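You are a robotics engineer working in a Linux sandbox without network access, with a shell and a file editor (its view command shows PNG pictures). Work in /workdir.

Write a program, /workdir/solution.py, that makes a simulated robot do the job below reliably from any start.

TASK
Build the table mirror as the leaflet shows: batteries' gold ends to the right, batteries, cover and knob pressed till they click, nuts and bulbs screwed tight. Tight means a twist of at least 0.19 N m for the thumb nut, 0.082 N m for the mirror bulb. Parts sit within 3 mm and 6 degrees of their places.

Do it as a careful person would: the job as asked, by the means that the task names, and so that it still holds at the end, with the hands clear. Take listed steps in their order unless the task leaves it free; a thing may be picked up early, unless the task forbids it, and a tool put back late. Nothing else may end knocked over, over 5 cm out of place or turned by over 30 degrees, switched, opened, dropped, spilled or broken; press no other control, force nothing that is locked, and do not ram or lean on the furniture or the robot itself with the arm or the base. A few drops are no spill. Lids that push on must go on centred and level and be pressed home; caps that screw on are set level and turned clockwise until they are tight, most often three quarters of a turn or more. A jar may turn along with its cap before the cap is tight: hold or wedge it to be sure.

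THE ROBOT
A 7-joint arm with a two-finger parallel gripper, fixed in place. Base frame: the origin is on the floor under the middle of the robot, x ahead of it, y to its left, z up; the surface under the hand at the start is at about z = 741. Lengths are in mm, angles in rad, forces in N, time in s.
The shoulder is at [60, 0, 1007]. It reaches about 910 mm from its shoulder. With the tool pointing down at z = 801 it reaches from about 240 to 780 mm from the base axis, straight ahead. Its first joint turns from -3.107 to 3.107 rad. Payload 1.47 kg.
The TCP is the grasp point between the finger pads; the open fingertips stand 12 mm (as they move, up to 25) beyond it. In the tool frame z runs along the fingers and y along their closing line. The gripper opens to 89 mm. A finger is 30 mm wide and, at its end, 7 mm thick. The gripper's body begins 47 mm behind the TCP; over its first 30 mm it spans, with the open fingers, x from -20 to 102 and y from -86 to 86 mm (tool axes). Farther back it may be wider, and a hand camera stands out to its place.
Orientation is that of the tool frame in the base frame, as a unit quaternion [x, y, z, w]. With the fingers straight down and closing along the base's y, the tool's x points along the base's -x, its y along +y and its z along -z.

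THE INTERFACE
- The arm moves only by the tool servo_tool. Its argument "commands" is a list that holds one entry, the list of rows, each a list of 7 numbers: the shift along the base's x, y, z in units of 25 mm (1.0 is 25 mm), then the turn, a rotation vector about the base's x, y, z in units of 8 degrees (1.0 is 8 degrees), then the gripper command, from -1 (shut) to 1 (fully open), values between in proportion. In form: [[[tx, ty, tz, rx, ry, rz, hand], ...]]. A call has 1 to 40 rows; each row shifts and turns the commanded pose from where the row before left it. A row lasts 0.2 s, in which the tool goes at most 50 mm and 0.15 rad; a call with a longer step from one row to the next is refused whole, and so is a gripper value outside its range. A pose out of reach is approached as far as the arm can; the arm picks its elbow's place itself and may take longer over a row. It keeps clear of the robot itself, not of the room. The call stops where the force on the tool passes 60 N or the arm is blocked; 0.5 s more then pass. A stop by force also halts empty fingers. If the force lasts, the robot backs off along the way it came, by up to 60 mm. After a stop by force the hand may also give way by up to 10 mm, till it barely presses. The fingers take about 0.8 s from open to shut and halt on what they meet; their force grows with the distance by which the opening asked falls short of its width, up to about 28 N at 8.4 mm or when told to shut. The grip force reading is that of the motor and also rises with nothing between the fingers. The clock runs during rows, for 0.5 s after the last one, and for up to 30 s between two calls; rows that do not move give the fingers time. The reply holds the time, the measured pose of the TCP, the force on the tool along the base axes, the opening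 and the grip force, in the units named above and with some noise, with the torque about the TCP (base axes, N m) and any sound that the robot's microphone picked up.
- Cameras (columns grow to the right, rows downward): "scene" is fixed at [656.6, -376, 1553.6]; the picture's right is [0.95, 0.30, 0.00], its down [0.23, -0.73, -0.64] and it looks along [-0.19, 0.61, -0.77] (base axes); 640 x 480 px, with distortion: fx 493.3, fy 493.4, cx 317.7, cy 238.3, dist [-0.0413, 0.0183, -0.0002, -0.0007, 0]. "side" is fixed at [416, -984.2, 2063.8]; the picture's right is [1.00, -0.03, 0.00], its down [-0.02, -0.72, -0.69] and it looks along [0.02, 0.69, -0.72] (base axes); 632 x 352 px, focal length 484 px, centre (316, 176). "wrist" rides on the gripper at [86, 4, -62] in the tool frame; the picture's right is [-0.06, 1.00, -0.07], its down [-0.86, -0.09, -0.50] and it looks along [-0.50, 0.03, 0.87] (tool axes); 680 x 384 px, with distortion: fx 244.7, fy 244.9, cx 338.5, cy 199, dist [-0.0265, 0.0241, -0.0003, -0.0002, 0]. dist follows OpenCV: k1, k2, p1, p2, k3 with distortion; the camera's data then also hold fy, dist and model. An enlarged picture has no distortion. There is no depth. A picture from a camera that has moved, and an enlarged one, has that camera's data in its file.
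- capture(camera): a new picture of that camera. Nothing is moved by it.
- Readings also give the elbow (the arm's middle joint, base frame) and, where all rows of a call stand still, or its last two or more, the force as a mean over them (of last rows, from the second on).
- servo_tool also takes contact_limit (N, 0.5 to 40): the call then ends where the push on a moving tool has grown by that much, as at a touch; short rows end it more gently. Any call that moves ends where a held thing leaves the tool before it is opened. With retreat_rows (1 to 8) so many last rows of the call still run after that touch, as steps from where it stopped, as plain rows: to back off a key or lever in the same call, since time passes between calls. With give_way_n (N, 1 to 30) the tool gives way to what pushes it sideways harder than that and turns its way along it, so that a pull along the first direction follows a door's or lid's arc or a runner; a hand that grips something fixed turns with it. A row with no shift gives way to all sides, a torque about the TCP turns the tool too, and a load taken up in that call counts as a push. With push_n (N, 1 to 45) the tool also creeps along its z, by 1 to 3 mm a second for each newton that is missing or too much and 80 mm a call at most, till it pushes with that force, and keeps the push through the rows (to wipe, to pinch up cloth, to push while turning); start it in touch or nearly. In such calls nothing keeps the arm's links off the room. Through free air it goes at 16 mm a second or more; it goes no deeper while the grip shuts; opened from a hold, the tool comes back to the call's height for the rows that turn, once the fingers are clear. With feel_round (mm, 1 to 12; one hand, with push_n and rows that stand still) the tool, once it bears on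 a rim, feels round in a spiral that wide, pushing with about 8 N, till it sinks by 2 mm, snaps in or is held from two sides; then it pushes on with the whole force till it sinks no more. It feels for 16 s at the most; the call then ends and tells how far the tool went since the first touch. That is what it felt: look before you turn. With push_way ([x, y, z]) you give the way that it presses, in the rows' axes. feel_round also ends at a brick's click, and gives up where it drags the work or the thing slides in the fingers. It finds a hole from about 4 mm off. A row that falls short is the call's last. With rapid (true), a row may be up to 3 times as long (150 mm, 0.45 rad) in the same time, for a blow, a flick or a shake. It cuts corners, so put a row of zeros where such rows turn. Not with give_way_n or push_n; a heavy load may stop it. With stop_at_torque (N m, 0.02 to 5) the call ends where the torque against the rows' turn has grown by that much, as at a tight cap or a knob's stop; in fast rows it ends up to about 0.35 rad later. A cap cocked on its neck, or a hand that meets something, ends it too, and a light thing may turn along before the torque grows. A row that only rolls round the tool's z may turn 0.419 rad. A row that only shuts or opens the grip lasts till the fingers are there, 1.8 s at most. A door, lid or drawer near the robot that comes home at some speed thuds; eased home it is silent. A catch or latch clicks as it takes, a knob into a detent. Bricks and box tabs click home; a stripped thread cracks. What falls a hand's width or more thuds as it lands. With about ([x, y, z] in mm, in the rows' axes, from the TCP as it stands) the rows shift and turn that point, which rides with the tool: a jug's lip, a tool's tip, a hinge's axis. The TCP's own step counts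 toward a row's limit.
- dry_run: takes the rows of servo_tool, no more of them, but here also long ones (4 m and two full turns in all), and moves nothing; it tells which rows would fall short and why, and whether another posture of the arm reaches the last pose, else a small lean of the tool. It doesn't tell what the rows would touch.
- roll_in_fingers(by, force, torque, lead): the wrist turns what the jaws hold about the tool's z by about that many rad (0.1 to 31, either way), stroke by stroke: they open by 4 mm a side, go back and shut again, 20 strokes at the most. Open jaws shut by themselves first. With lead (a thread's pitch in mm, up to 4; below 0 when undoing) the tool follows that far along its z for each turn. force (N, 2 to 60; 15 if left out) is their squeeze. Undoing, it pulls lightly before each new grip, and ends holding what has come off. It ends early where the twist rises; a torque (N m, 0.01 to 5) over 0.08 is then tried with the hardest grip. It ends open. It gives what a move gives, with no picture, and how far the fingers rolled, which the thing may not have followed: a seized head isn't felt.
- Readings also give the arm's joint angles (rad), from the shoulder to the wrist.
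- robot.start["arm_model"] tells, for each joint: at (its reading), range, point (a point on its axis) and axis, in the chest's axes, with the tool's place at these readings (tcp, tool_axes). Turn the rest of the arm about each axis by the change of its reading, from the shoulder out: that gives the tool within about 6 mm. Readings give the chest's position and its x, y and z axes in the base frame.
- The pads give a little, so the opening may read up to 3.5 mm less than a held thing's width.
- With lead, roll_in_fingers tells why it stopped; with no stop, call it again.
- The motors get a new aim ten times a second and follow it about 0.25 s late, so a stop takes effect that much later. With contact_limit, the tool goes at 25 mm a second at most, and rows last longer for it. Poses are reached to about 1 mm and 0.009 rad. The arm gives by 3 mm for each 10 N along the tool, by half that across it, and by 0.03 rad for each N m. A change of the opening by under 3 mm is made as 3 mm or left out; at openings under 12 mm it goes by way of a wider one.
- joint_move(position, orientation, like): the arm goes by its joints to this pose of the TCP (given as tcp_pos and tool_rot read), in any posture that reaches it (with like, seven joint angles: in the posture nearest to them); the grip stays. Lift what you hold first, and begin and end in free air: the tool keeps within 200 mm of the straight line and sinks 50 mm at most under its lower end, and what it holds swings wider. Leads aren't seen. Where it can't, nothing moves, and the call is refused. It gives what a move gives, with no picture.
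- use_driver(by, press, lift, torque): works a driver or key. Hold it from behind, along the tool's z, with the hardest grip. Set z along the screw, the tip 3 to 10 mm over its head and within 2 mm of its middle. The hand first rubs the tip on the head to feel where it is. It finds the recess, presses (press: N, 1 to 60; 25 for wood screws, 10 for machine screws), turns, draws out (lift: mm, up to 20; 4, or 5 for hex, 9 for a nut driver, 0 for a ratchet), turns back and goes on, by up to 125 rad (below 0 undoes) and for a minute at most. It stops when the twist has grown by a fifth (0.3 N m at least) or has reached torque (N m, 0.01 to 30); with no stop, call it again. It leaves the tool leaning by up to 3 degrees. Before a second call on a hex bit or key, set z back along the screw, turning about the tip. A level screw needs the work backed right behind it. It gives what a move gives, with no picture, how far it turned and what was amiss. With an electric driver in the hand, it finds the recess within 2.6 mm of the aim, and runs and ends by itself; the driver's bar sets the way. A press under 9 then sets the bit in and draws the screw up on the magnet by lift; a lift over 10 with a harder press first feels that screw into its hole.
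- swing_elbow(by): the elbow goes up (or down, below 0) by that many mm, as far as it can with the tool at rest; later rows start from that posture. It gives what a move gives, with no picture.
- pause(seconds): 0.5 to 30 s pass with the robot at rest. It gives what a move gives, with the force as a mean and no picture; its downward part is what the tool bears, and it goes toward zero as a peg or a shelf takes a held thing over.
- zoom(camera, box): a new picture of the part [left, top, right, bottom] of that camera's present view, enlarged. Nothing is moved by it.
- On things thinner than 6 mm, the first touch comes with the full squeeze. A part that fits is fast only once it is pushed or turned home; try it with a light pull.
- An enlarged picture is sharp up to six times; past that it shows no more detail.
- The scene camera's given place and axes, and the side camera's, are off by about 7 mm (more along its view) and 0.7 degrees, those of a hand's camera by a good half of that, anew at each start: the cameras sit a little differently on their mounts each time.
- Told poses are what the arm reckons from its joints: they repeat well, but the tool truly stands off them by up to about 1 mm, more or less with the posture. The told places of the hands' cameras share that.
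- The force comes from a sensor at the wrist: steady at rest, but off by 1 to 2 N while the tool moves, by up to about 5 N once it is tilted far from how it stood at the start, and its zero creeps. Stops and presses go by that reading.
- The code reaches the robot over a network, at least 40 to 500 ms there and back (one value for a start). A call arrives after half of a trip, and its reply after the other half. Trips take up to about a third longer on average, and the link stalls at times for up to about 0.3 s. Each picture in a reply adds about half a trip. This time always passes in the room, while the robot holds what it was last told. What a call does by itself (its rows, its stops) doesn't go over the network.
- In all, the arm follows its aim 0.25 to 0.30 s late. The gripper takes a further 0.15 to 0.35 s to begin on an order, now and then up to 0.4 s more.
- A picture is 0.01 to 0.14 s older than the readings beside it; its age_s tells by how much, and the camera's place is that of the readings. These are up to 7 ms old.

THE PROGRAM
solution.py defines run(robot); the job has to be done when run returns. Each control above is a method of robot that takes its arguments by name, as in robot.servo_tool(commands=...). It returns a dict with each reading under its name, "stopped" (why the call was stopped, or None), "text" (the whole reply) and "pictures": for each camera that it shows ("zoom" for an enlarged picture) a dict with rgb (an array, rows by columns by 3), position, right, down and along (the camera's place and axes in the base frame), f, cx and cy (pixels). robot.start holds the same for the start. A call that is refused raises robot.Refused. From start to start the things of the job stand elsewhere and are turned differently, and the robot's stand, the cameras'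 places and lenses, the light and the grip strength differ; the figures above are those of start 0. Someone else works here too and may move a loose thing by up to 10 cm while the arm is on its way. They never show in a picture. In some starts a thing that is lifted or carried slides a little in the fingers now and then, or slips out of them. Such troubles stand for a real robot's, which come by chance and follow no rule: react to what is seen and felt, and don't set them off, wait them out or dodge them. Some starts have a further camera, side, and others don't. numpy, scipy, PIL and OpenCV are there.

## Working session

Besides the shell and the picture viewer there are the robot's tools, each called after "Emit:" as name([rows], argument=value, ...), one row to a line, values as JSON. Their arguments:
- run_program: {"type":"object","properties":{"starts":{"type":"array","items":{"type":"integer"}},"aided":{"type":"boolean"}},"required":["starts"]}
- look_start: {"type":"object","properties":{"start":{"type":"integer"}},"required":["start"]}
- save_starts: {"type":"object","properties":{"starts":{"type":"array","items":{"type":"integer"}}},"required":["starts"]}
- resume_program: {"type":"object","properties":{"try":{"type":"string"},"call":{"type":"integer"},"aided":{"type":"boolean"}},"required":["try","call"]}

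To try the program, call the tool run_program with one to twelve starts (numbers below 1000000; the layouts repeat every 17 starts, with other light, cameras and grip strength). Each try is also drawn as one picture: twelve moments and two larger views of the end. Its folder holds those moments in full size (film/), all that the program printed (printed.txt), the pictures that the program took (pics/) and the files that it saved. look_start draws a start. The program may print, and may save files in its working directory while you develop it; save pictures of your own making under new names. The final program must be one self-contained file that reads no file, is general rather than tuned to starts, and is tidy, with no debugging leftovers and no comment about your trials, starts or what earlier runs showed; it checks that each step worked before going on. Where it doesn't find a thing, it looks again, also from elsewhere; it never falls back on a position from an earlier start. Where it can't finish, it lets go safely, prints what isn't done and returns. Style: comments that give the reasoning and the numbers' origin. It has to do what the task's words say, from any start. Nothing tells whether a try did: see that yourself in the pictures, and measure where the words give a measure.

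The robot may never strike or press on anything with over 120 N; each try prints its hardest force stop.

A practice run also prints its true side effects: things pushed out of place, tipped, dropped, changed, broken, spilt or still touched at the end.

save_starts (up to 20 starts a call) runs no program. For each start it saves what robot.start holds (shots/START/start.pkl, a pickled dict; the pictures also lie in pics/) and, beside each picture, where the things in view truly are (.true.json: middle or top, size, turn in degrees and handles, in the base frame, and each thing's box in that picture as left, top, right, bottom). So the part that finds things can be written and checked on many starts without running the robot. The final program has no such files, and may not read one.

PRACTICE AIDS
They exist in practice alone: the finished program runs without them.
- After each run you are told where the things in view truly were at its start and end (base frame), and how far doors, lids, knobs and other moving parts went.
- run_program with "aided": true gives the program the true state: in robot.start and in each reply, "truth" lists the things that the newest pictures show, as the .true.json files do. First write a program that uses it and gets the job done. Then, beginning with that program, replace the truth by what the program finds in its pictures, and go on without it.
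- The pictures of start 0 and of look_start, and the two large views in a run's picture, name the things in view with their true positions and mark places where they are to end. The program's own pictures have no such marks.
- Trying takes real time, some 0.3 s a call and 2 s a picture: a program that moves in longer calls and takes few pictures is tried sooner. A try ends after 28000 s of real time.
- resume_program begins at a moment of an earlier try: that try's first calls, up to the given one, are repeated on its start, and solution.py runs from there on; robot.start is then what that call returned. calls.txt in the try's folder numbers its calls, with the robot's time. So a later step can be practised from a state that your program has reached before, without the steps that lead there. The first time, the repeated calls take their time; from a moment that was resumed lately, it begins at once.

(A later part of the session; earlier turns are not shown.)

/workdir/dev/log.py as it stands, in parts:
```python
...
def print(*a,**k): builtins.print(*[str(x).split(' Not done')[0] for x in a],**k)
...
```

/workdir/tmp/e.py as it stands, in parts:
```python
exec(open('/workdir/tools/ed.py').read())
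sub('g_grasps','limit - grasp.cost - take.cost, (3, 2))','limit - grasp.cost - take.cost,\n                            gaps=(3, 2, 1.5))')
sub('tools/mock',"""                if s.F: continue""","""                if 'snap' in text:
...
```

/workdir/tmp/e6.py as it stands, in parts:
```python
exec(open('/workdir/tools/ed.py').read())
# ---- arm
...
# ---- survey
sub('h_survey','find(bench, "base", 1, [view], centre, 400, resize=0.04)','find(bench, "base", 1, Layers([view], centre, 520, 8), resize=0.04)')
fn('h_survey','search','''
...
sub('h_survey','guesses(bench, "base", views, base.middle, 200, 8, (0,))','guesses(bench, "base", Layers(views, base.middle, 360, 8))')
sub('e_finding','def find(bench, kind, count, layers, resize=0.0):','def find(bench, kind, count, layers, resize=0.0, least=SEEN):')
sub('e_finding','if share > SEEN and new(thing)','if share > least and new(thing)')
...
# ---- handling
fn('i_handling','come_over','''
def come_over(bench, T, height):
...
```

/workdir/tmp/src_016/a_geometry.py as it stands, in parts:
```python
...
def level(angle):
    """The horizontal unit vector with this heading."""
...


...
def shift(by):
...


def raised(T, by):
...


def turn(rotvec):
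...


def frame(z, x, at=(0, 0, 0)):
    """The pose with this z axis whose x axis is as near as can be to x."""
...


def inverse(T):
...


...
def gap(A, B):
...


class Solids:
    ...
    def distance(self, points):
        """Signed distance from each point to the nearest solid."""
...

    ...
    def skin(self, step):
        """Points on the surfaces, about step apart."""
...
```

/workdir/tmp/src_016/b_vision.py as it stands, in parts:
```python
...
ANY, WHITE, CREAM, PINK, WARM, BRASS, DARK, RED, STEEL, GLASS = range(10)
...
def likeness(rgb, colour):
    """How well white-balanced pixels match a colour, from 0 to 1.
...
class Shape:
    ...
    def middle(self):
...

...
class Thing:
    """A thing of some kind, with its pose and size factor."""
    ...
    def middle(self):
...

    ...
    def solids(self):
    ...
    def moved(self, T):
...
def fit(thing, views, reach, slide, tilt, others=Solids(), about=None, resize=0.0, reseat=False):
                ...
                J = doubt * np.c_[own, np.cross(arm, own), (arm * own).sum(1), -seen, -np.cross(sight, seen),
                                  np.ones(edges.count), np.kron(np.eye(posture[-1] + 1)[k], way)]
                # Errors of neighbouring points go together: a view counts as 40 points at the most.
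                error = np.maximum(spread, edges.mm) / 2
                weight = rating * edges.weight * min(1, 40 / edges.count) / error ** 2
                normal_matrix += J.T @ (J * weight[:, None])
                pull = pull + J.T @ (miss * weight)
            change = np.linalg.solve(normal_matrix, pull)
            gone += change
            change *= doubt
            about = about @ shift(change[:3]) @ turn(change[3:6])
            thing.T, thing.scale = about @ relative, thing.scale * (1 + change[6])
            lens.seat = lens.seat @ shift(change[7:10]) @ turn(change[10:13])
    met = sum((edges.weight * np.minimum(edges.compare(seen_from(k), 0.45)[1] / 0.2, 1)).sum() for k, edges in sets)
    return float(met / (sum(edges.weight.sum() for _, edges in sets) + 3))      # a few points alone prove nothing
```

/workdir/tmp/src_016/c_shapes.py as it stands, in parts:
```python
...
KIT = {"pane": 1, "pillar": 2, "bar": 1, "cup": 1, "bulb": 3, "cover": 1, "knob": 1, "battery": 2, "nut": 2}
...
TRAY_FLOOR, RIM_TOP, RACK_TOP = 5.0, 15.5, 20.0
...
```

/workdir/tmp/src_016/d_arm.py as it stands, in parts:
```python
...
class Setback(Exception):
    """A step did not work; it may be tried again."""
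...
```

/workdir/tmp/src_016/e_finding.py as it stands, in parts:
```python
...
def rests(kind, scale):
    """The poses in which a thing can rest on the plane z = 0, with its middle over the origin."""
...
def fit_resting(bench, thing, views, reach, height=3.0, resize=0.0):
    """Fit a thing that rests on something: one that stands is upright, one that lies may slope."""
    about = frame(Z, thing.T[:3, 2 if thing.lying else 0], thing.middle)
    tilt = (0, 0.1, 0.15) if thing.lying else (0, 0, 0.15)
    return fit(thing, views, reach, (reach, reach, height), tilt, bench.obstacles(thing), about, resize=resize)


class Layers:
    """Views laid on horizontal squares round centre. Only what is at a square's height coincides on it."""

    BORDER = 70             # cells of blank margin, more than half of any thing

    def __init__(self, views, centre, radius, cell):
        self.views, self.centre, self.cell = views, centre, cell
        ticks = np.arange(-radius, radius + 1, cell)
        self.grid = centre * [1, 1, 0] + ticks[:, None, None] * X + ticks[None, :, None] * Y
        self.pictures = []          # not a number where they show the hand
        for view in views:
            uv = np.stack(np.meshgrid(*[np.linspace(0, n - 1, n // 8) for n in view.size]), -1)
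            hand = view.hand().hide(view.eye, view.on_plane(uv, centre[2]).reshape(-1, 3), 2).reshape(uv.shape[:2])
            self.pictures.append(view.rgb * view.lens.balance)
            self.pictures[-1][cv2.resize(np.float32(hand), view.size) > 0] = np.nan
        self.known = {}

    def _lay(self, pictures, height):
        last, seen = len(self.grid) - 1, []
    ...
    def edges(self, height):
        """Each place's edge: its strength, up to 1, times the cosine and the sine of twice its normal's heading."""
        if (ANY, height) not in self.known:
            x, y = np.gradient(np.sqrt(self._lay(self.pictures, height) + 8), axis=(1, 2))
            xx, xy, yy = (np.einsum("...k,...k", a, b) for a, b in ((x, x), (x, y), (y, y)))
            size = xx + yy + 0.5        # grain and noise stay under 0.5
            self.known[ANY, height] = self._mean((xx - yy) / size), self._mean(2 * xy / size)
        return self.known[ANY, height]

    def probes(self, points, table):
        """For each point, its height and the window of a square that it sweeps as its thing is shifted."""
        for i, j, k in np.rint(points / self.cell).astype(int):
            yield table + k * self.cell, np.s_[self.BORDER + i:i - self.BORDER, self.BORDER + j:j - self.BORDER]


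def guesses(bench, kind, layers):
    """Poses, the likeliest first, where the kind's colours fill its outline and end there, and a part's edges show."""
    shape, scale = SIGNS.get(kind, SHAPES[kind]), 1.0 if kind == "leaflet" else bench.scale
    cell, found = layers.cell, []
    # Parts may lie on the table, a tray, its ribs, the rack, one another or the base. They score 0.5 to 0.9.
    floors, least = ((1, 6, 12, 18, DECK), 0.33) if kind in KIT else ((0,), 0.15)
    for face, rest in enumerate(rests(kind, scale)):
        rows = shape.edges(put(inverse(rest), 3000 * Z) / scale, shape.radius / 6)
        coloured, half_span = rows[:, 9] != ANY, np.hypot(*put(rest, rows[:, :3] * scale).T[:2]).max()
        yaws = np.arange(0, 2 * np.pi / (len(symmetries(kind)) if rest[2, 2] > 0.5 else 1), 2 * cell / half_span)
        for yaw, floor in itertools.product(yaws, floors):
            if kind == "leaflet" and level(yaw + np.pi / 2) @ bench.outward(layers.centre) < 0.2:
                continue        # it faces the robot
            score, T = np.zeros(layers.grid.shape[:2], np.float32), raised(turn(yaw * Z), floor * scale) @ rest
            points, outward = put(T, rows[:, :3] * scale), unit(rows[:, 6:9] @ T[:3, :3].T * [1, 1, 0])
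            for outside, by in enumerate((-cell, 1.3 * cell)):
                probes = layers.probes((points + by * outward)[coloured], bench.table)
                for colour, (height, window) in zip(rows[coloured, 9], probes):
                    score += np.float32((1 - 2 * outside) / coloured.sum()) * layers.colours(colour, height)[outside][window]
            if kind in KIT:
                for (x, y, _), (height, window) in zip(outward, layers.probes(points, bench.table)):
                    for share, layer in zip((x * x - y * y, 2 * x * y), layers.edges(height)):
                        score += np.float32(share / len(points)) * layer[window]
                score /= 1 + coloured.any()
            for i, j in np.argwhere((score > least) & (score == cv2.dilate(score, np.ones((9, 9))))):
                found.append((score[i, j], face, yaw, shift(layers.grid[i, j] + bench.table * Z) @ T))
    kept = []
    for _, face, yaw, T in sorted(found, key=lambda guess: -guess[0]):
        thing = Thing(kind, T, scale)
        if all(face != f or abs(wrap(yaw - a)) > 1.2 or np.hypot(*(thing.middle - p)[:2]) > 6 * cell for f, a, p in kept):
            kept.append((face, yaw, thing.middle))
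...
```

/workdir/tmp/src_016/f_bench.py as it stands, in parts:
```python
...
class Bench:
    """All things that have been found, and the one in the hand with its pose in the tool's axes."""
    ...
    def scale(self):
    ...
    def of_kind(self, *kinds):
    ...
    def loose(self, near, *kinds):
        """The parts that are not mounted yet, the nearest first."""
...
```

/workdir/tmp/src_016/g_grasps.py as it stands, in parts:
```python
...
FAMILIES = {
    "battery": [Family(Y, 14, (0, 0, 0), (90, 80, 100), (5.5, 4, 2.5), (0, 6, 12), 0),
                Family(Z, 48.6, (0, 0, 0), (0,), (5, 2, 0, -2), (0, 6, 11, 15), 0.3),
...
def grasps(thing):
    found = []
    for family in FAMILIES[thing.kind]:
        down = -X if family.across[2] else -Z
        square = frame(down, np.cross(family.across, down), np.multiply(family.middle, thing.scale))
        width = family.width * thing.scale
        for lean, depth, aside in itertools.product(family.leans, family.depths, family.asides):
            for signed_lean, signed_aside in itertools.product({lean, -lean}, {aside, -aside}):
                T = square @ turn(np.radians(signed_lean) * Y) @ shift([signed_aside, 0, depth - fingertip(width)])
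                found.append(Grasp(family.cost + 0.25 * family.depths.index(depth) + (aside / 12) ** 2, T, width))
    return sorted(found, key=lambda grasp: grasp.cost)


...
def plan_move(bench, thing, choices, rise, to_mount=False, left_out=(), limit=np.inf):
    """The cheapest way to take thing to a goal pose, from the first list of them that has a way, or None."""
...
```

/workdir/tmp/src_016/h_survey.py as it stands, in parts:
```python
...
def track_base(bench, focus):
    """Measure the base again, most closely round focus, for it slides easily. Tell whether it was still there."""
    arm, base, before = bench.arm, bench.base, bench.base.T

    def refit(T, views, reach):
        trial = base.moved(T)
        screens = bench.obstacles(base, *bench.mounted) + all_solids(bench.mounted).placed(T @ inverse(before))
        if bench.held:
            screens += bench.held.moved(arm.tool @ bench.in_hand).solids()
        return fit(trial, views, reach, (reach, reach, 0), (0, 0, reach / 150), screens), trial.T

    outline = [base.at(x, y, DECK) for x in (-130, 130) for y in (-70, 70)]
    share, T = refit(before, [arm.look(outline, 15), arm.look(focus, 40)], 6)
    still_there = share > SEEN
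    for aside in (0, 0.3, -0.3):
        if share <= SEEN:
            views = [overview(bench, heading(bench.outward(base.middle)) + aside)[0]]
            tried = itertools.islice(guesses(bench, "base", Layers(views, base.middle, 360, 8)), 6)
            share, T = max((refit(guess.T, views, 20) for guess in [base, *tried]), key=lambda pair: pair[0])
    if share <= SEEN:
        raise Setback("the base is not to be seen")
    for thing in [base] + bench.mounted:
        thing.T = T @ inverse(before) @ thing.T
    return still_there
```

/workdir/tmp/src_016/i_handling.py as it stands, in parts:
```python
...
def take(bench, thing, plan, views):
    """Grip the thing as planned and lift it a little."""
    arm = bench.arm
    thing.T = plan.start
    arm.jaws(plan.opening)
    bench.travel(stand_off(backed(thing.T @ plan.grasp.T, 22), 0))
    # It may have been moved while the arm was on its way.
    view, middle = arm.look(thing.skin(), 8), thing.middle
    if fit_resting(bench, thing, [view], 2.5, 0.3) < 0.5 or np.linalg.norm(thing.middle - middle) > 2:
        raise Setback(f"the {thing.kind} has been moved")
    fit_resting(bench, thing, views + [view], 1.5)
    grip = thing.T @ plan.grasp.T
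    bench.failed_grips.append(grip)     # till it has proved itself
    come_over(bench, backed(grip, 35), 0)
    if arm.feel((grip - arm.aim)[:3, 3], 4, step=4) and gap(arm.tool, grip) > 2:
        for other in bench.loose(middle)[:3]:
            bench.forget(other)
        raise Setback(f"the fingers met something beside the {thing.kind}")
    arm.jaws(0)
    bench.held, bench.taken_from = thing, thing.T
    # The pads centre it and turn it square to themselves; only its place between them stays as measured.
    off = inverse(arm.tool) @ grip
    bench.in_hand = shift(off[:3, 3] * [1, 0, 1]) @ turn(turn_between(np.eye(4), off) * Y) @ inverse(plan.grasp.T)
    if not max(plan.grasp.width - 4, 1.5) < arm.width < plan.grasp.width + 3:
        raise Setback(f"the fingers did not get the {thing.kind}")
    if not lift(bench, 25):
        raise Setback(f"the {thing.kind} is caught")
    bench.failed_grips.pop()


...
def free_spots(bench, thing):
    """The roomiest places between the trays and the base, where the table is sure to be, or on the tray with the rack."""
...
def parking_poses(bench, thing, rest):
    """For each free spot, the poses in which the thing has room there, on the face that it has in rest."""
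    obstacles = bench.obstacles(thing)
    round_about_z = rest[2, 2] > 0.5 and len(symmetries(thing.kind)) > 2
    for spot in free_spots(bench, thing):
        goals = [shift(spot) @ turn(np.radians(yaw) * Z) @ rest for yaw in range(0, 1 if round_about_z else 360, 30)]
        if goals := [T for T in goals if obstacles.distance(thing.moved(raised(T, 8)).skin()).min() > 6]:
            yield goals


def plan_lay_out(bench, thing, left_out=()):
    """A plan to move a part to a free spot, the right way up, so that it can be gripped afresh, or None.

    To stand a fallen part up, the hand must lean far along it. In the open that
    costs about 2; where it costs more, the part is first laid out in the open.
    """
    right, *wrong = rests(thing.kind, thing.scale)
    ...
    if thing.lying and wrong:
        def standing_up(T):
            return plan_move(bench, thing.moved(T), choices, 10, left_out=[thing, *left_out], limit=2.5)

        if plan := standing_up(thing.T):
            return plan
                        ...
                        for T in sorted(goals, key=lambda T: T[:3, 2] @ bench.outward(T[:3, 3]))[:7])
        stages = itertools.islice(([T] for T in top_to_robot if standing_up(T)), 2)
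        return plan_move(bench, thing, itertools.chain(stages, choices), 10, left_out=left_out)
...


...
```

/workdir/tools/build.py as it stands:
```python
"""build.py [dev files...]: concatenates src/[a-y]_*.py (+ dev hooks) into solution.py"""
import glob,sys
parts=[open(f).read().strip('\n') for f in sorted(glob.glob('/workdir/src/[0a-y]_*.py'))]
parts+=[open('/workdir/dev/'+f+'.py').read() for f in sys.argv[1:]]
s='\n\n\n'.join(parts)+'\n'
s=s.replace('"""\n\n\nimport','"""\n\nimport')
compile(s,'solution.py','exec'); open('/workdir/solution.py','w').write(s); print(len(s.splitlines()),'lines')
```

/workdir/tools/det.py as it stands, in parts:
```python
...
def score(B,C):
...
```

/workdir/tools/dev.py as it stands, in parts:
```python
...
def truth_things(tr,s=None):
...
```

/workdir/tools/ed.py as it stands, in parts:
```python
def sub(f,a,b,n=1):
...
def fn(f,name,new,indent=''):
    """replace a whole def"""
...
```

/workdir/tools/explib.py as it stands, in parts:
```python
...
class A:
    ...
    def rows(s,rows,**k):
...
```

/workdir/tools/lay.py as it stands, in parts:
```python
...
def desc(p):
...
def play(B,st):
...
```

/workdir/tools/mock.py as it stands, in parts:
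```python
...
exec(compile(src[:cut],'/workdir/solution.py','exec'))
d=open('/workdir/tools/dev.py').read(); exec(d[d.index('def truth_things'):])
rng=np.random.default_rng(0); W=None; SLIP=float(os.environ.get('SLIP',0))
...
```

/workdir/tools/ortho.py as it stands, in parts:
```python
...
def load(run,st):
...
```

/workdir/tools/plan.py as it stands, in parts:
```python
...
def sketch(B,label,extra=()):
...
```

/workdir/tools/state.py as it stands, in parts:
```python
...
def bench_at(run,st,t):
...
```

```bash
cd /workdir && cat tools/state.py tools/plan.py tools/lay.py | cut -c1-220; python3 tools/lg.py 016 35 'rear battery' -q | head -24 | cut -c1-150;  python3 tools/lg.py 016 35 'rear battery' | grep fit | head -7 | cut -c1-150
```

```text
"""bench_at(run,start,t): a Bench restored from a state snapshot"""
exec(open('/workdir/tools/vf.py').read())
def bench_at(run,st,t):
    V,F,O=load_rec(run,st); S=[o for o in O if o[0]=='state' and o[1]<=t+0.5][-1][2]
    start=pickle.load(open(f'/workdir/shots/{st%17}/start.pkl','rb'))
    class R:
        def capture(s,camera): return start
    r=R(); r.start=start; B=Bench(r)
    for k,T,s,m in S['things']:
        B.things.append(Thing(k,T,s))
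        if m: B.mounted.append(B.things[-1])
    B.base=B.of_kind('base')[0]; B.table=S['table']; B.lens.seat,B.lens.told_seat,B.lens.balance=S['seat'],S['told'],S['balance']; B.arm.aim=S['aim']
    return B,V,F,O
exec(open('/workdir/tools/state.py').read())
RUNS=[('013',s) for s in (3,9,10,14)]+[('014',s) for s in (0,1,2,4,5,6,7,8,11,12,15,16)]
def first_state(run,st):
    t=float(re.search(r'===== mount .* t (\S+)',open(f'/workdir/runs/{run}_start{st}/log.txt').read())[1]); return bench_at(run,st,t)
import re
def sketch(B,label,extra=()):
    rack=B.of_kind('rack')[0]; im=np.full((300,330,3),255,np.uint8); s=B.scale
    P=lambda p:(put(inverse(rack.T),p)[...,:2]/s*[1,-1]+[165,172]).round().astype(np.int32)
    for t in sorted(B.things,key=lambda t:t.middle[2]+100*(t.kind in KIT)):
        if t.kind in('tray','rack'):
            for k in range(len(t.shape.solids.T)): cv2.polylines(im,[cv2.convexHull(P(t.solids()[[k]].skin(100)))],True,(0,90,160),1)
        else:
            col={'bulb':(200,120,0),'battery':(0,0,0),'nut':(0,170,220)}.get(t.kind,(180,120,220))
            cv2.polylines(im,[cv2.convexHull(P(t.skin()))],True,col,2 if t.lying else 1,cv2.LINE_AA)
            if t.kind=='bulb': cv2.putText(im,'r%d z%d %d'%(np.hypot(*(t.middle-B.chain.shoulder)[:2]),(t.middle[2]-B.table)/s,np.degrees(np.arcsin(np.clip(t.T[2,2],-1,1)))),tuple(map(int,P(t.middle)+[-40,4])),0,0.36,(0,
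    c=rack.at(0,0,0); a=P(c-B.outward(c)*25)-P(c); cv2.arrowedLine(im,(15,262),tuple(map(int,a+[15,262])),(0,150,0),2); cv2.putText(im,label,(2,14),0,0.55,(0,0,0),2)
    return im
"""offline: plan the fetches of the small parts from the first state"""
import os; os.environ['OMP_NUM_THREADS']=os.environ['OPENBLAS_NUM_THREADS']='1'
exec(open('/workdir/tools/plan.py').read())
def desc(p):
    tl=lambda T: round(np.degrees(angle_between((T@p.grasp.T)[:3,2],-Z)))
    return '%.1f(w%d o%d t%d/%d %s)'%(p.cost,p.grasp.width,p.opening-p.grasp.width+.5,tl(p.start),tl(p.goal),','.join('%d'%round(x) for x in put(p.grasp.T,fingertip(p.grasp.width)*Z)))
def play(B,st):
    out=[]; t0=time.time()
    for seat in SEATS:
        place=place_of(B,seat); parts=B.loose(place[:3,3],seat.kind)
        if not parts: continue
        th=min(parts,key=lambda p:p.lying); ev=[]
        for _ in range(5):
            if p:=plan_move(B,th,[[raised(place,DROP*(seat.kind=='battery'))]],seat.rise*B.scale,to_mount=True):
                if p.cost>1.2: ev.append('M'+desc(p))
                break
            if p:=plan_lay_out(B,th):
                th.T=p.goal
                if seat.kind!='battery' or p.cost>1.2: ev.append(('L' if th.lying else 'U')+desc(p))
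            else: ev.append('NONE'); break
        th.T=place; B.mounted.append(th)
        if ev: out.append(seat.kind+' '+' '.join(ev))
    print(st,'%.0fs'%(time.time()-t0),'; '.join(out),flush=True)
if __name__=='__main__':
    for run,st in sorted(RUNS,key=lambda p:p[1]):
        if str(st) in sys.argv[1:]: play(first_state(run,st)[0],st)
===== mount rear battery t 121.1
 > inspect battery t 121.1
 > offset rear battery battery t 166.8
 < offset [198.2 -7.9 85.6] cpu 0.0
 > plan_move battery t 166.8
 < plan_move None cpu 0.1
 > lay_out battery t 166.8
 > plan_move battery t 166.8
 < plan_move None cpu 3.1
 > make_room battery t 166.8
 > plan_move battery t 166.8
 < plan_move None cpu 2.6
 > plan_move battery t 166.8
 < plan_move None cpu 2.5
 > plan_move battery t 166.8
 < plan_move None cpu 2.4
 > plan_move battery t 166.8
 < plan_move None cpu 2.1
SETBACK in make_room : the fingers cannot get at the battery
 > recover t 166.8
 > track_base t 196.1
 < track_base (True, array([446.2 399.5 741.8]), -40.05) cpu 0.1
===== mount rear battery t 196.1
 > inspect battery t 196.1
 fit 119 battery v55+2 r 6 share 0.91 at [619 306.5 752.8] moved [0.7 -0.1 -0.9] turn [-1.4 1.1 -0.2]
 fit 120 battery v55+2 r 6 share 0.56 at [619.1 306.4 754] moved [0.7 -0.2 0.3] turn [0.6 -0.6 0]
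 fit 121 bulb v56+2 r 3 share 0.81 at [659 302.3 784.8] moved [0.6 0.2 0.5] turn [0 0 -2.3]
 fit 122 knob v56+2 r 3 share 0.67 at [616.6 232.8 756.6] moved [0.8 0.3 0.1] turn [0 0 0]
 fit 123 nut v56+2 r 3 share 0.78 at [690.5 220.1 754.4] moved [0.9 0.5 -0.9] turn [0 0 0]
 fit 124 rack v56+2 r 3 share 0.74 at [689.1 191.6 753.2] moved [0.6 0.3 0] turn [0 0 0]
 fit 125 base v59+2 r 6 share 0.96 at [446.2 399.5 845.8] moved [-1.4 -0.6 0] turn [0 0 0]
```

```bash
cd /workdir && python3 tools/lg.py 016 42 'prepare' | grep -E 'fit [0-9]+ (pillar|tray|rack)|find|scan|SETB' | head -64 | cut -c1-130
```

```text
 > find base t 5.8
 < find [array([409 417 836])] cpu 0.3
 > find tray t 62.6
 fit 11 tray v25+4 r 20.0 share 0.66 at [153.7 570.3 757] moved [2.2 5.3 0.3] turn [0 0 1.7]
 fit 12 tray v25+4 r 20.0 share 0.68 at [931.7 57.6 756.4] moved [4.2 -3.4 -0.3] turn [0 0 1.5]
 fit 13 tray v25+4 r 20.0 share 0.79 at [639.7 192 755.6] moved [0.2 -5 -1.1] turn [0 0 2.1]
 fit 14 tray v25+4 r 20.0 share 0.39 at [176.6 579.6 756.6] moved [1.1 6.6 -0.1] turn [0 0 0.2]
 fit 15 tray v25+4 r 20.0 share 0.33 at [121.5 556.7 757.2] moved [2 -0.3 0.5] turn [0 0 0.2]
 fit 16 tray v25+4 r 20.0 share 0.45 at [630.4 166.4 756.5] moved [-1.1 1.4 -0.2] turn [0 0 0.7]
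 fit 17 tray v25+4 r 20.0 share 0.45 at [655.4 220.7 757.3] moved [-0.1 -0.3 0.6] turn [0 0 0.7]
 fit 18 tray v25+4 r 20.0 share 0.58 at [928.6 84.8 756.3] moved [9.1 -8.2 -0.4] turn [0 0 -0.1]
 fit 19 tray v25+4 r 20.0 share 0.36 at [191.2 632.2 756.7] moved [-0.3 -4.8 0] turn [0 0 -1]
 fit 20 tray v25+4 r 20.0 share 0.30 at [96.3 598.5 756.4] moved [-7.2 1.5 -0.3] turn [0 0 -6.9]
 fit 21 tray v25+4 r 20.0 share 0.22 at [213.1 641.4 756.8] moved [-2.4 -11.6 0] turn [0 0 -2.4]
 fit 22 tray v25+4 r 20.0 share 0.41 at [663.9 149.9 756.6] moved [0.4 8.9 -0.1] turn [0 0 5.3]
 < find [array([640 192 756]), array([932 58 756])] cpu 0.7
 > find leaflet t 62.6
 < find [array([692 498 883])] cpu 0.4
 > scan t 62.6
 fit 31 tray v29+12 r 9 share 0.02 at [642.3 193.4 755.6] moved [2.6 1.4 0] turn [0 0 0]
 > find pane t 84.7
 < find [] cpu 15.4
 > find pillar t 84.7
 fit 32 pillar v29+12 r 5.0 share 0.51 at [740.3 223.2 760.9] moved [0.6 1.3 -1.9] turn [0.5 0.3 0.8]
 fit 33 pillar v29+12 r 5.0 share 0.52 at [724.2 250.7 761.4] moved [0.5 0.7 -1.4] turn [0.2 0.1 0.6]
 fit 34 pillar v29+12 r 5.0 share 0.53 at [731.8 236.9 762.2] moved [0.1 0.9 -0.6] turn [0.5 0.3 0.8]
 fit 35 pillar v29+12 r 5.0 share 0.47 at [740.3 223.3 760.9] moved [0.6 1.3 -1.9] turn [0.4 0.2 1.2]
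 fit 36 pillar v29+12 r 5.0 share 0.08 at [706.7 357.9 813.8] moved [1 -0.1 0.1] turn [0 0 -8.1]
 fit 37 pillar v29+12 r 5.0 share 0.51 at [709.9 275.2 761.6] moved [0.2 1.2 -1.2] turn [-0.2 -0.1 0.5]
 fit 38 pillar v29+12 r 5.0 share 0.52 at [718.6 260 761.8] moved [0.9 0.1 -1] turn [0.2 0.1 1.1]
 fit 39 pillar v29+12 r 5.0 share 0.08 at [706.2 356.9 812.5] moved [0.5 -1.1 -1.2] turn [0 0 -8.8]
 fit 40 pillar v29+12 r 5.0 share 0.34 at [745.6 211.3 764.6] moved [1.9 1.4 -3.1] turn [-0.2 -0.1 0.9]
 fit 41 pillar v29+12 r 5.0 share 0.47 at [715.2 263.7 764.8] moved [1.5 1.7 -2.9] turn [0 0 0.5]
 fit 42 pillar v29+12 r 5.0 share 0.51 at [729.8 238.7 764.5] moved [2.1 0.7 -3.2] turn [0.3 0.2 1.1]
 fit 43 pillar v29+12 r 5.0 share 0.08 at [709.2 358.7 813.6] moved [-0.5 -1.2 0] turn [0 0 0.8]
 < find [] cpu 30.9
 > find bar t 84.7
 < find [] cpu 3.7
 > find cup t 84.7
 < find [array([640 82 782])] cpu 1.5
 > find bulb t 84.7
 < find [array([776 137 770]), array([611 393 762]), array([747 303 762])] cpu 3.2
 > find cover t 84.7
 < find [array([609 155 761])] cpu 0.9
 > find knob t 84.7
 < find [array([727 125 763])] cpu 0.3
 > find battery t 84.7
 < find [array([640 256 762]), array([583 240 761])] cpu 1.9
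 > find nut t 84.7
 < find [array([665 200 762]), array([626 311 761])] cpu 0.3
 fit 77 rack v29+12 r 3 share 0.10 at [642.6 194.2 757.8] moved [0.3 0.8 0] turn [0 0 0]
 fit 78 rack v29+12 r 3 share 0.91 at [644.7 192.3 757.8] moved [2.5 -1.1 0] turn [0 0 0]
 > scan t 84.7
 fit 79 tray v41+12 r 9 share 0.47 at [938.7 56.6 756.4] moved [7 -1 0] turn [0 0 0]
 > find pane t 111.0
 < find [] cpu 2.2
 > find pillar t 111.0
 fit 80 pillar v41+12 r 5.0 share 0.19 at [751.5 209.9 758.6] moved [-0.2 2.3 -4.2] turn [2.6 1.7 -1.9]
 fit 81 pillar v41+12 r 5.0 share 0.27 at [751.7 207.4 763.9] moved [0 -0.2 1.1] turn [0.1 0.1 0.6]
 fit 82 pillar v41+12 r 5.0 share 0.48 at [751.4 209.9 761.1] moved [-0.4 2.3 -1.7] turn [5.6 3.4 0.4]
 fit 83 pillar v41+12 r 5.0 share 0.29 at [763.4 185.7 760] moved [1.7 -1.9 -2.8] turn [-0.7 -0.3 0.9]
 fit 84 pillar v41+12 r 5.0 share 0.38 at [753.8 211.2 760.7] moved [2 -0.4 -2.1] turn [-0.2 -0.1 -1.9]
 fit 85 pillar v41+12 r 5.0 share 0.05 at [752.4 60.9 830.3] moved [0.7 -0.7 0.1] turn [0 0 -6.2]
 < find [] cpu 6.6Exception ignored on flushing sys.stdout:
BrokenPipeError: [Errno 32] Broken pipe
```

```bash
cd /workdir && cat tools/ed.py && cat tools/det.py tmp/d1.py | cut -c1-200 && sed -n '/def truth_things/,$p' tools/dev.py | cut -c1-200; cat src/a_geometry.py | sed -n '75,167p'
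```

```text
def sub(f,a,b,n=1):
    p='/workdir/'+(f if '/' in f else 'src/'+f)+'.py'; s=open(p).read()
    assert s.count(a)>=1 and (n==0 or s.count(a)==n),(f,s.count(a),a[:60])
    open(p,'w').write(s.replace(a,b))
def fn(f,name,new,indent=''):
    """replace a whole def"""
    import re
    p='/workdir/'+(f if '/' in f else 'src/'+f)+'.py'; s=open(p).read()
    m=re.search(r'^'+indent+r'def '+name+r'\(.*?(?=\n+(?:'+(indent+r'\S|' if indent else '')+r'\S)|\n*\Z)',s,re.S|re.M); assert m,name
    s=s[:m.start()]+new.strip('\n')+s[m.end():]
    open(p,'w').write(re.sub(r'\n{4,}','\n\n\n',s))
"""offline detection on the recorded survey views"""
import os; os.environ['OMP_NUM_THREADS']=os.environ['OPENBLAS_NUM_THREADS']='1'
exec(open('/workdir/tools/plan.py').read()); cv2.setNumThreads(1)
def case(run,st):
    f=f'/workdir/tmp/case_{run}_{st}.pkl'
    if not os.path.exists(f):
        B,V,F,O=first_state(run,st); L=open(f'/workdir/runs/{run}_start{st}/log.txt').read(); L=L[:L.index('===== mount')]
        fs=[F[int(n)] for n in re.findall(r'fit (\d+) tray v\d+\+8',L)]; seen={}; fs=list({tuple(f['views']):f for f in fs[::-1]}.values())[::-1]; last=fs[-1]['views'][-1]
        for o in O:
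            if o[0]=='truth' and o[2]<=last:
                for t in o[3]:
                    if not any(k[0]==t['name'] and np.abs(np.subtract(k[1:],t['centre'])).max()<3 for k in seen): seen[(t['name'],*t['centre'])]=t
        pickle.dump(dict(V={i:V[i] for i in range(last+1)},trays=[(f['T0'],f['views']) for f in fs],truth=list(seen.values()),things=[(t.kind,t.T,t.scale) for t in B.things],table=B.table,lens=(B.lens
    C=pickle.load(open(f,'rb')); start=pickle.load(open(f'/workdir/shots/{st%17}/start.pkl','rb'))
    class R:
        def capture(s,camera): return start
    r=R(); r.start=start; B=Bench(r); B.lens.seat,B.lens.told_seat,B.lens.balance=C['lens']; B.table=C['table']
    C['all']=[Thing(*t) for t in C['things']]; B.things=[t for t in C['all'] if t.kind in('base','leaflet')]; B.base=B.things[0]
    C['trays']=[(Thing('tray',T,B.scale),[mkview(C['V'],i,B.lens) for i in vs]) for T,vs in C['trays']]; B.things+=[t for t,_ in C['trays']]
    return B,C
def score(B,C):
    out=[]; T=[t for t in C['truth'] if t['name'].split()[-1] in KIT]; used=[]
    for t in T:
        k=t['name'].split()[-1]; m=[x for x in B.of_kind(k) if np.linalg.norm(x.middle-t['centre'])<5]
        used+=m
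        if not m: out.append(f"MISS {k} {np.int32(t['centre'])} t{t['tilt']}")
    out+=[f'FALSE {x.kind} {x.middle.round()}' for x in B.of_kind(*KIT) if x not in used]
    return out+([f'truth has {len(T)}'] if len(T)!=14 else [])
def _star(a): return f(*a)
def each(f):
    import multiprocessing as mp
    R=[r for r in sorted(RUNS,key=lambda p:p[1]) if not sys.argv[1:] or str(r[1]) in sys.argv[1:]]
    with mp.get_context('fork').Pool(2) as p:
        for r,o in zip(R,p.imap(_star,R,1)):
            if o: print(r[1],o,flush=True)
exec(open('/workdir/tools/det.py').read())
_fr=fit_resting
def fit_resting(b,t,*a,**k):
    t.share=_fr(b,t,*a,**k); ALL.append(t); return t.share
ALL=[]
def f(run,st):
    B,C=case(run,st); t0=time.time(); racks=[]; o=[]
    for tray,views in C['trays']:
        fit_resting(B,tray,views,9,height=0)
        L=Layers(views,np.r_[tray.middle[:2],B.table+40],240,2)
        for kind,count in B.missing().items(): find(B,kind,count,L)
        for T in tray.T@symmetries('tray'):
            rack=Thing('rack',T,tray.scale); racks.append((fit(rack,views,3,(2,2,0),(0,0,0.01),B.obstacles(tray)),rack))
    racks.sort(key=lambda p:-p[0]); x=racks[0][1]; t=[t for t in C['truth'] if 'battery tray' in t['name']][0]
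    o.append('rack '+' '.join('%.2f'%r[0] for r in racks[:2])+' %s %.1f'%((x.middle-t['centre'])[:2].round(1),(np.degrees(heading(x.T[:3,0]))-t['yaw']+180)%360-180))
    lo=min(B.of_kind(*KIT),key=lambda t:t.share); o.append('low %s %.2f'%(lo.kind,lo.share))
    hi=max((t for t in ALL if t.kind in KIT and all(np.linalg.norm(t.middle-u['centre'])>t.shape.radius*1.5 for u in C['truth'] if u['name'].endswith(t.kind))),key=lambda t:t.share); o.append('false %
    return '%.0fs '%(time.time()-t0)+'; '.join(o+score(B,C))
each(f)
def truth_things(tr,s=None):
    s=s or tr[0]['size'][0]/260; out=[]
    for t in tr:
        k=t['name'].split()[-1]; yaw=np.radians(t['yaw']); c=np.array(t['centre']); T=frame(Z,level(yaw),[c[0],c[1],t['foot_top_z'][0]])
        if k=='leaflet': continue
        if k=='tray' and 'bulb' in t['name']: out.append(Thing('rack',T,s))
        if k=='pillar': T=T@shift([-2*s,0,0])
        if k=='battery': T=frame(level(yaw),Z,c)
        if k=='bulb' and t['tilt']>45: T=frame(level(yaw-np.pi/2),Z,c)@shift([0,0,-31*s])
        out.append(Thing(k,T,s))
    return out
    return float(np.arccos(np.clip(unit(a) @ unit(b), -1, 1)))


def gap(A, B):
    return float(np.linalg.norm(A[:3, 3] - B[:3, 3]))


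class Solids:
    """A set of boxes and cylinders (axis z), for clearances and sight lines."""

    def __init__(self, poses=(), halves=(), rounds=()):
        self.T = np.reshape(poses, (-1, 4, 4))
        self.half = np.reshape(halves, (-1, 3)).astype(float)
        self.round = np.array(rounds, bool)

    @staticmethod
    def box(xs, ys, zs):
        span = np.array([xs, ys, zs], float)
        return Solids(shift(span.mean(1)), np.ptp(span, axis=1) / 2, [False])

    @staticmethod
    def cylinder(radius, zs, at=(0, 0)):
        return Solids(shift([*at, np.mean(zs)]), [radius, radius, np.ptp(zs) / 2], [True])

    def __add__(self, other):
        return Solids(np.r_[self.T, other.T], np.r_[self.half, other.half], np.r_[self.round, other.round])

    def __getitem__(self, which):
        return Solids(self.T[which], self.half[which], self.round[which])

    def placed(self, T, scale=1.0):
        scaled = self.T.copy()
        scaled[:, :3, 3] *= scale
        return Solids(T @ scaled, self.half * scale, self.round)

    def near(self, point, reach):
        return self[self.distances([point])[:, 0] < reach]

    def _local(self, points):
        return (np.asarray(points, float)[None] - self.T[:, None, :3, 3]) @ self.T[:, :3, :3]

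    def distances(self, points):
        q = np.abs(self._local(points))
        q[self.round, :, 0] = np.hypot(q[self.round, :, 0], q[self.round, :, 1])
        q[self.round, :, 1] = 0
        q -= self.half[:, None]
        return np.linalg.norm(np.maximum(q, 0), axis=2) + np.minimum(q.max(2), 0)

    def distance(self, points):
        """Signed distance from each point to the nearest solid."""
        return self.distances(points).min(0, initial=1e3)

    def hide(self, eye, points, grow):
        """Which points lie behind a solid, as seen from eye, if the solids are larger by grow."""
        o = self._local([eye])
        d = self._local(points) - o + 1e-9
        half = np.maximum(self.half + grow, 1e-3)[:, None]
        a, b = (-half - o) / d, (half - o) / d
        enter, leave = np.minimum(a, b).max(2), np.maximum(a, b).min(2)
        o, d, radius = o[self.round, :, :2], d[self.round, :, :2], half[self.round, :, 0]
        dd, od = (d * d).sum(2), (o * d).sum(2)
        root = np.sqrt(np.maximum(od ** 2 - dd * ((o * o).sum(2) - radius ** 2), 0))
        enter[self.round] = np.maximum(enter[self.round], (-od - root) / dd)
        leave[self.round] = np.minimum(leave[self.round], (-od + root) / dd)
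        return ((enter < leave) & (enter < 1) & (enter > 0)).any(0)

    def skin(self, step):
        """Points on the surfaces, about step apart."""
        parts = []
        for T, half, is_round in zip(self.T, self.half, self.round):
            ticks = [np.linspace(-1, 1, int(np.ceil(2 * h / step)) + 1) for h in half]
            q = np.stack(np.meshgrid(*ticks), -1).reshape(-1, 3)
            q = q[np.abs(q).max(1) == 1]
            if is_round:
                q[:, :2] = unit(q[:, :2]) * np.abs(q[:, :2]).max(1, keepdims=True)
            parts.append(put(T, q * half))
        return np.concatenate(parts)


class Hull:
    """Points on solids that move with the tool, to measure their room."""

    def __init__(self, solids):
        self.centres, self.radii = solids.T[:, :3, 3], np.linalg.norm(solids.half, axis=1)
        steps = np.maximum(self.radii / 8, 3)
        self.skins = [solids[[k]].skin(step) for k, step in enumerate(steps)]
        self.allowance = steps - 3      # large solids have fewer points and are given more room for it

    def clearance(self, T, obstacles, enough):
        """The least distance to the obstacles at tool pose T, if it is less than enough."""
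        close = obstacles.distances(put(T, self.centres)) - self.radii - self.allowance < enough
        return min([enough] + [obstacles[close[:, k]].distance(put(T, self.skins[k])).min() - self.allowance[k]
                               for k in np.flatnonzero(close.any(0))])
```

```bash
cd /workdir && cat > tmp/e1.py <<'E'
exec(open('/workdir/tools/ed.py').read())
# memory
sub('e_finding','''    BORDER = 70             # cells of blank margin, more than half of any thing

''','')
sub('e_finding','''        self.known = {}

''','''        self.edge_maps = {}

''')
fn('e_finding','_mean','''
    @staticmethod
    def _mean(seen):
        return np.nansum(seen, 0) / np.float32(np.isfinite(seen).sum(0) + 0.2)
''','    ')
fn('e_finding','colours','''
    def colours(self, colour):
        """A function of the height: how well each place has the colour, in the mean of the views and at the least."""
        matches = [np.float32(likeness(picture, colour)) for picture in self.pictures]

        @functools.cache
        def at(height):
            seen = self._lay(matches, height)
            return self._mean(seen), np.nan_to_num(np.fmin.reduce(seen), nan=0.5)
        return at
''','    ')
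sub('e_finding','if (ANY, height) not in self.known:','if height not in self.edge_maps:')
sub('e_finding','self.known[ANY, height]','self.edge_maps[height]',2)
fn('e_finding','probes','''
    def probes(self, points, table):
        """For each point of a thing: its height, the thing's places that keep it on the square, and where it is then."""
        def window(by):
            return slice(max(by, 0), len(self.grid) + min(by, 0))

        for i, j, k in np.rint(points / self.cell).astype(int):
            yield table + k * self.cell, (window(-i), window(-j)), (window(i), window(j))
''','    ')
sub('e_finding','cell, found = layers.cell, []','cell, colours, found = layers.cell, functools.cache(layers.colours), []')
sub('e_finding','''for colour, (height, window) in zip(rows[coloured, 9], probes):
                    score += np.float32((1 - 2 * outside) / coloured.sum()) * layers.colours(colour, height)[outside][window]''','''for colour, (height, here, there) in zip(rows[coloured, 9], probes):
                    score[here] += np.float32((1 - 2 * outside) / coloured.sum()) * colours(colour)(height)[outside][there]''')
sub('e_finding','(x, y, _), (height, window) in','(x, y, _), (height, here, there) in')
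sub('e_finding','score += np.float32(share / len(points)) * layer[window]','score[here] += np.float32(share / len(points)) * layer[there]')
# upright
sub('e_finding','''    about = frame(Z, thing.T[:3, 2 if thing.lying else 0], thing.middle)
''','''    about = frame(Z, thing.T[:3, 2 if thing.lying else 0], thing.middle)
    if not thing.lying:
        thing.T = about @ shift(-thing.scale * thing.shape.middle)
''')
sub('b_vision','''            gone += change
''','''            gone += change
            gone[13] = np.clip(gone[13], -3, 3)     # more would be another edge, not blur
''')
sub('i_handling','''    if fit_resting(bench, thing, [view], 2.5, 0.3) < 0.5 or np.linalg.norm(thing.middle - middle) > 2:
        raise Setback(f"the {thing.kind} has been moved")
''','''    share = fit_resting(bench, thing, [view], 2.5, 0.3)
    if share < 0.5 or np.linalg.norm(thing.middle - middle) > 2 + thing.shape.radius / 40:
        raise Setback(f"the {thing.kind} has been moved")
    thing.T = plan.start
''')
sub('h_survey','''            tried = itertools.islice(guesses(bench, "base", Layers(views, base.middle, 360, 8)), 6)
            share, T = max((refit(guess.T, views, 20) for guess in [base, *tried]), key=lambda pair: pair[0])
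''','''            tried = itertools.islice(guesses(bench, "base", Layers(views, base.middle, 360, 8)), 8)
            share, T = max((refit(guess.T, views, 20) for guess in [base, *tried] if gap(guess.T, before) < 130),
                           key=lambda pair: pair[0])        # nobody moves it by more than 10 cm
''')
sub('i_handling','''    To stand a fallen part up, the hand must lean far along it. In the open that
    costs about 2; where it costs more, the part is first laid out in the open.
''','''    To stand a fallen part up, the hand must lean far along it. In the open that
    costs about 2; where it costs over 3, the part is first laid out in the open.
''')
sub('i_handling','''        def standing_up(T):
            return plan_move(bench, thing.moved(T), choices, 10, left_out=[thing, *left_out], limit=2.5)

        if plan := standing_up(thing.T):''','''        def standing_up(T, limit):
            return plan_move(bench, thing.moved(T), choices, 10, left_out=[thing, *left_out], limit=limit)

        if plan := standing_up(thing.T, 3):''')
sub('i_handling','if standing_up(T)), 2)','if standing_up(T, 2.5)), 2)')
sub('i_handling','''    for spot in free_spots(bench, thing):
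''','''    for spot in free_spots(bench, thing) if thing.kind != "pane" else ():       # the pane stands in its holder only
''')
E
python3 tmp/e1.py && python3 tools/build.py log goon && cat > tmp/t1.py <<'E'
exec(open('/workdir/tools/lay.py').read().split("if __name__")[0])
for st,t in ((41,1700),(45,1700),(47,1700)):
    B=bench_at('016',st,t)[0]; th=B.loose(B.base.middle,'bulb')[0]
    ch=list(parking_poses(B,th,rests('bulb',th.scale)[0]))
    p=plan_move(B,th,ch,10); print(st,th.middle.round(),B.table.round(1),th.T[:3,2].round(2),th.scale.round(3),p and desc(p))
    for dz in (0.5,1):
        p=plan_move(B,th.moved(raised(th.T,dz)),ch,10,left_out=[th]); print('  ',dz,p and desc(p))
E
python3 tmp/t1.py
```

```text
2010 lines
41 [270. 293. 755.] 741.0 [-0.87 -0.5   0.  ] 1.021 2.5(w28 o12 t36/55 1,0,34)
   0.5 2.5(w28 o12 t36/55 1,0,34)
   1 2.5(w28 o12 t36/55 1,0,34)
45 [443.  58. 764.] 750.2 [-0.87 -0.5   0.  ] 1.009 2.4(w28 o12 t36/55 1,0,33)
   0.5 2.4(w28 o12 t36/55 1,0,33)
   1 2.4(w28 o12 t36/55 1,0,33)
47 [ 422. -401.  752.] 731.3 [-0.87  0.5   0.  ] 1.052 2.5(w29 o12 t36/55 -1,0,35)
   0.5 2.5(w29 o12 t36/55 -1,0,35)
   1 2.3(w29 o12 t36/55 1,0,33)
```

Emit:
save_starts(starts=[200,201,202,203,204,205,206,207,208,209,210,211,212,213,214,215,216,217,218,219])

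```text
shots/200: start.pkl, pics/000_scene.true.json, pics/000_wrist.true.json, pics/000_side.true.json
shots/201: start.pkl, pics/000_scene.true.json, pics/000_wrist.true.json, pics/000_side.true.json
shots/202: start.pkl, pics/000_scene.true.json, pics/000_wrist.true.json, pics/000_side.true.json
shots/203: start.pkl, pics/000_scene.true.json, pics/000_wrist.true.json, pics/000_side.true.json
shots/204: start.pkl, pics/000_scene.true.json, pics/000_wrist.true.json, pics/000_side.true.json
shots/205: start.pkl, pics/000_scene.true.json, pics/000_wrist.true.json, pics/000_side.true.json
shots/206: start.pkl, pics/000_scene.true.json, pics/000_wrist.true.json, pics/000_side.true.json
shots/207: start.pkl, pics/000_scene.true.json, pics/000_wrist.true.json, pics/000_side.true.json
shots/208: start.pkl, pics/000_scene.true.json, pics/000_wrist.true.json, pics/000_side.true.json
shots/209: start.pkl, pics/000_scene.true.json, pics/000_wrist.true.json, pics/000_side.true.json
shots/210: start.pkl, pics/000_scene.true.json, pics/000_wrist.true.json, pics/000_side.true.json
shots/211: start.pkl, pics/000_scene.true.json, pics/000_wrist.true.json, pics/000_side.true.json
shots/212: start.pkl, pics/000_scene.true.json, pics/000_wrist.true.json, pics/000_side.true.json
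shots/213: start.pkl, pics/000_scene.true.json, pics/000_wrist.true.json, pics/000_side.true.json
shots/214: start.pkl, pics/000_scene.true.json, pics/000_wrist.true.json, pics/000_side.true.json
shots/215: start.pkl, pics/000_scene.true.json, pics/000_wrist.true.json, pics/000_side.true.json
shots/216: start.pkl, pics/000_scene.true.json, pics/000_wrist.true.json, pics/000_side.true.json
shots/217: start.pkl, pics/000_scene.true.json, pics/000_wrist.true.json, pics/000_side.true.json
shots/218: start.pkl, pics/000_scene.true.json, pics/000_wrist.true.json, pics/000_side.true.json
shots/219: start.pkl, pics/000_scene.true.json, pics/000_wrist.true.json, pics/000_side.true.json
```

```bash
cd /workdir && cat > tools/lay2.py <<'E'
"""offline: plan all fetches from the truth of saved starts"""
exec(open('/workdir/tools/lay.py').read().split("if __name__")[0])
import json,glob
d=open('/workdir/tools/dev.py').read(); exec(d[d.index('def truth_things'):])
def truth_bench(st):
    start=pickle.load(open(f'/workdir/shots/{st}/start.pkl','rb')); tr={}
    for f in sorted(glob.glob(f'/workdir/shots/{st}/pics/*.true.json')):
        for t in json.load(open(f))['things']: tr[(t['name'],*t['centre'])]=t
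    class R:
        def capture(s,camera): return start
    r=R(); r.start=start; B=Bench(r); B.things=truth_things(list(tr.values())); B.base=B.things[0]; B.table=B.base.T[2,3]
    if not B.of_kind('rack'): return None
    rack=B.of_kind('rack')[0]; B.things=[t for t in B.things if not(t.kind=='tray' and gap(t.T,rack.T)<1)]
    if not B.of_kind('tray'):
        c=np.mean([t.middle for t in B.of_kind('pillar','pane','bar')],0); B.things.append(Thing('tray',frame(Z,B.of_kind('pane')[0].T[:3,0],[*c[:2],B.table]),B.scale))
    for t in tr.values():
        if 'leaflet' in t['name']: B.things.append(Thing('leaflet',frame(Z,level(np.radians(t['yaw'])),[*t['centre'][:2],B.table])@shift([0,-70,0]),1.0))
    B.truth=list(tr.values()); return B
if __name__=='__main__':
    for st in map(int,sys.argv[1:]):
        if B:=truth_bench(st): play(B,st)
E
cat > tmp/t2.py <<'E'
exec(open('/workdir/tools/lay2.py').read().split("\nif __name__")[0])
ims=[]
for st in sorted(int(x) for x in os.listdir('shots') if x.isdigit() and int(x)>=200):
    if B:=truth_bench(st): ims.append(sketch(B,f'{st} L{st%17}'))
print(len(ims)); ims+=[ims[0]*0]*(-len(ims)%5)
cv2.imwrite('tmp/a.png',np.vstack([np.hstack(ims[i:i+5]) for i in range(0,len(ims),5)]))
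E
python3 tmp/t2.py
```

```text
10
```

View /workdir/tmp/a.png

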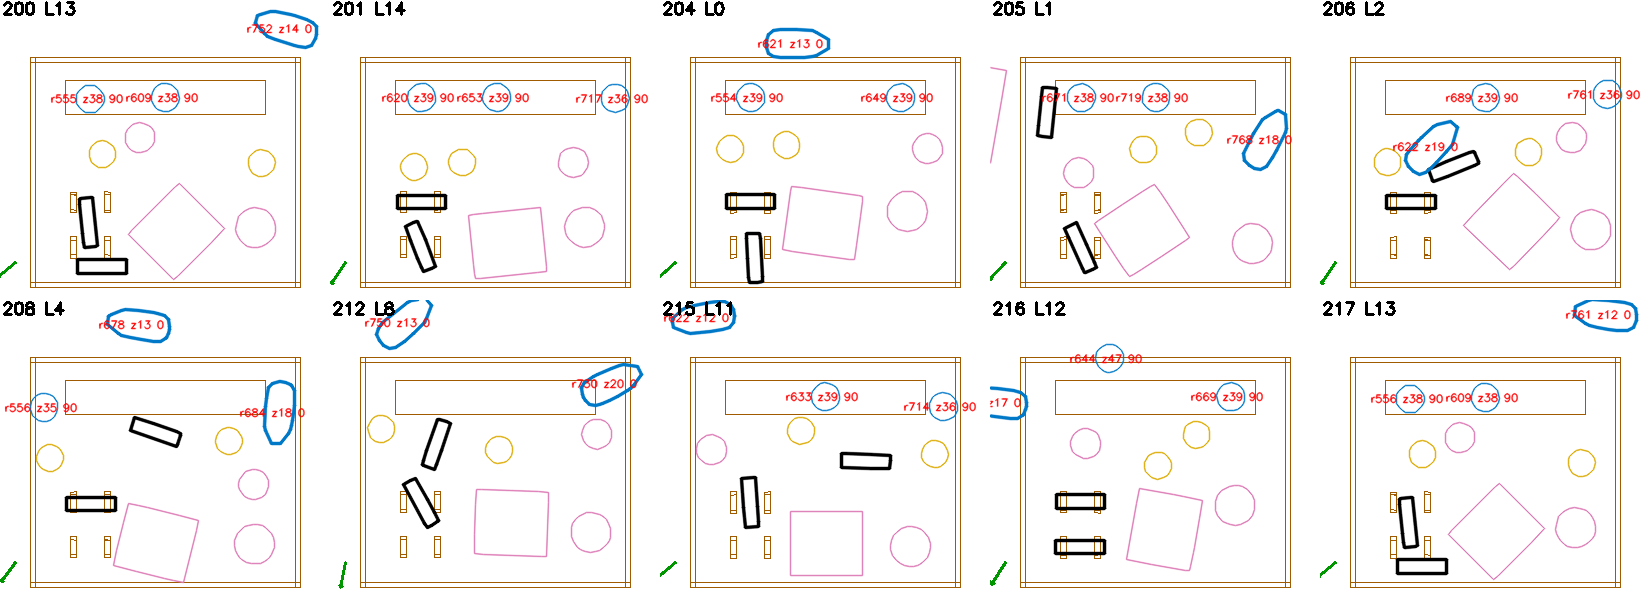

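```bash
cd /workdir && cat > tmp/e2.py <<'E'
exec(open('/workdir/tools/ed.py').read())
sub('g_grasps','(5.5, 4, 2.5), (0, 6, 12), 0),','(5.5, 4, 2.5), (0, 6, 12, 18, 24, 29), 0),')
sub('g_grasps','(aside / 12) ** 2','min(aside / 12, 1) * aside / 12')
E
python3 tmp/e2.py; python3 tools/build.py log goon; cat > tmp/t3.py <<'E'
exec(open('/workdir/tools/lay2.py').read().split("\nif __name__")[0])
kind=sys.argv[1]; N=int(sys.argv[2]); rng=np.random.default_rng(int(sys.argv[3])); bad=[]; costs=[]
Bs=[truth_bench(s) for s in (204,205,212,216)]
for i in range(N):
    B=Bs[i%4]; B.things=[t for t in B.things if t.kind not in KIT]; rack=B.of_kind('rack')[0]
    while True:
        x,y=(rng.uniform(-125,-20),rng.uniform(-105,105)) if kind=='battery' else (rng.uniform(-125,125),rng.uniform(-105,105))
        th=Thing(kind,shift(rack.at(x,y,TRAY_FLOOR))@turn(rng.uniform(0,6.3)*Z)@rests(kind,B.scale)[-1],B.scale)
        if rack.solids().distance(th.skin()+0.3*Z).min()>0 and rack.solids()[1:].distance(th.skin()).min()<4: break
    p=plan_move(B,th,[[raised(th.T,60)]],10)
    costs.append(p.cost if p else 99)
    if not p: bad.append((inverse(rack.T)@th.T,B.scale))
print(kind,'none',len(bad),'of',N,'cost pct',np.percentile(costs,[25,50,75,90]).round(1))
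B=Bs[0]; rack=B.of_kind('rack')[0]
for T,s in bad:
    T=T.copy(); T[:3,3]*=B.scale/s; B.things.append(Thing(kind,rack.T@T,B.scale))
cv2.imwrite(f'tmp/bad_{kind}.png',sketch(B,kind))
E
(timeout 500 python3 tmp/t3.py battery 100 0) & (timeout 500 python3 tmp/t3.py nut 60 0; timeout 200 python3 tmp/t3.py knob 40 0; timeout 200 python3 tmp/t3.py bulb 40 0); wait; python3 -c "
import cv2,numpy as np
cv2.imwrite('/workdir/tmp/a.png',np.hstack([cv2.imread(f'/workdir/tmp/bad_{k}.png') for k in ('battery','nut','knob','bulb')]))"
```

```text
2010 lines
nut none 2 of 60 cost pct [0.2 0.5 1.3 1.5]
knob none 0 of 40 cost pct [0.3 0.5 0.8 1.1]
bulb none 0 of 40 cost pct [0.5 0.9 1.1 1.2]
battery none 7 of 100 cost pct [0.4 1.5 2.4 3.1]
```

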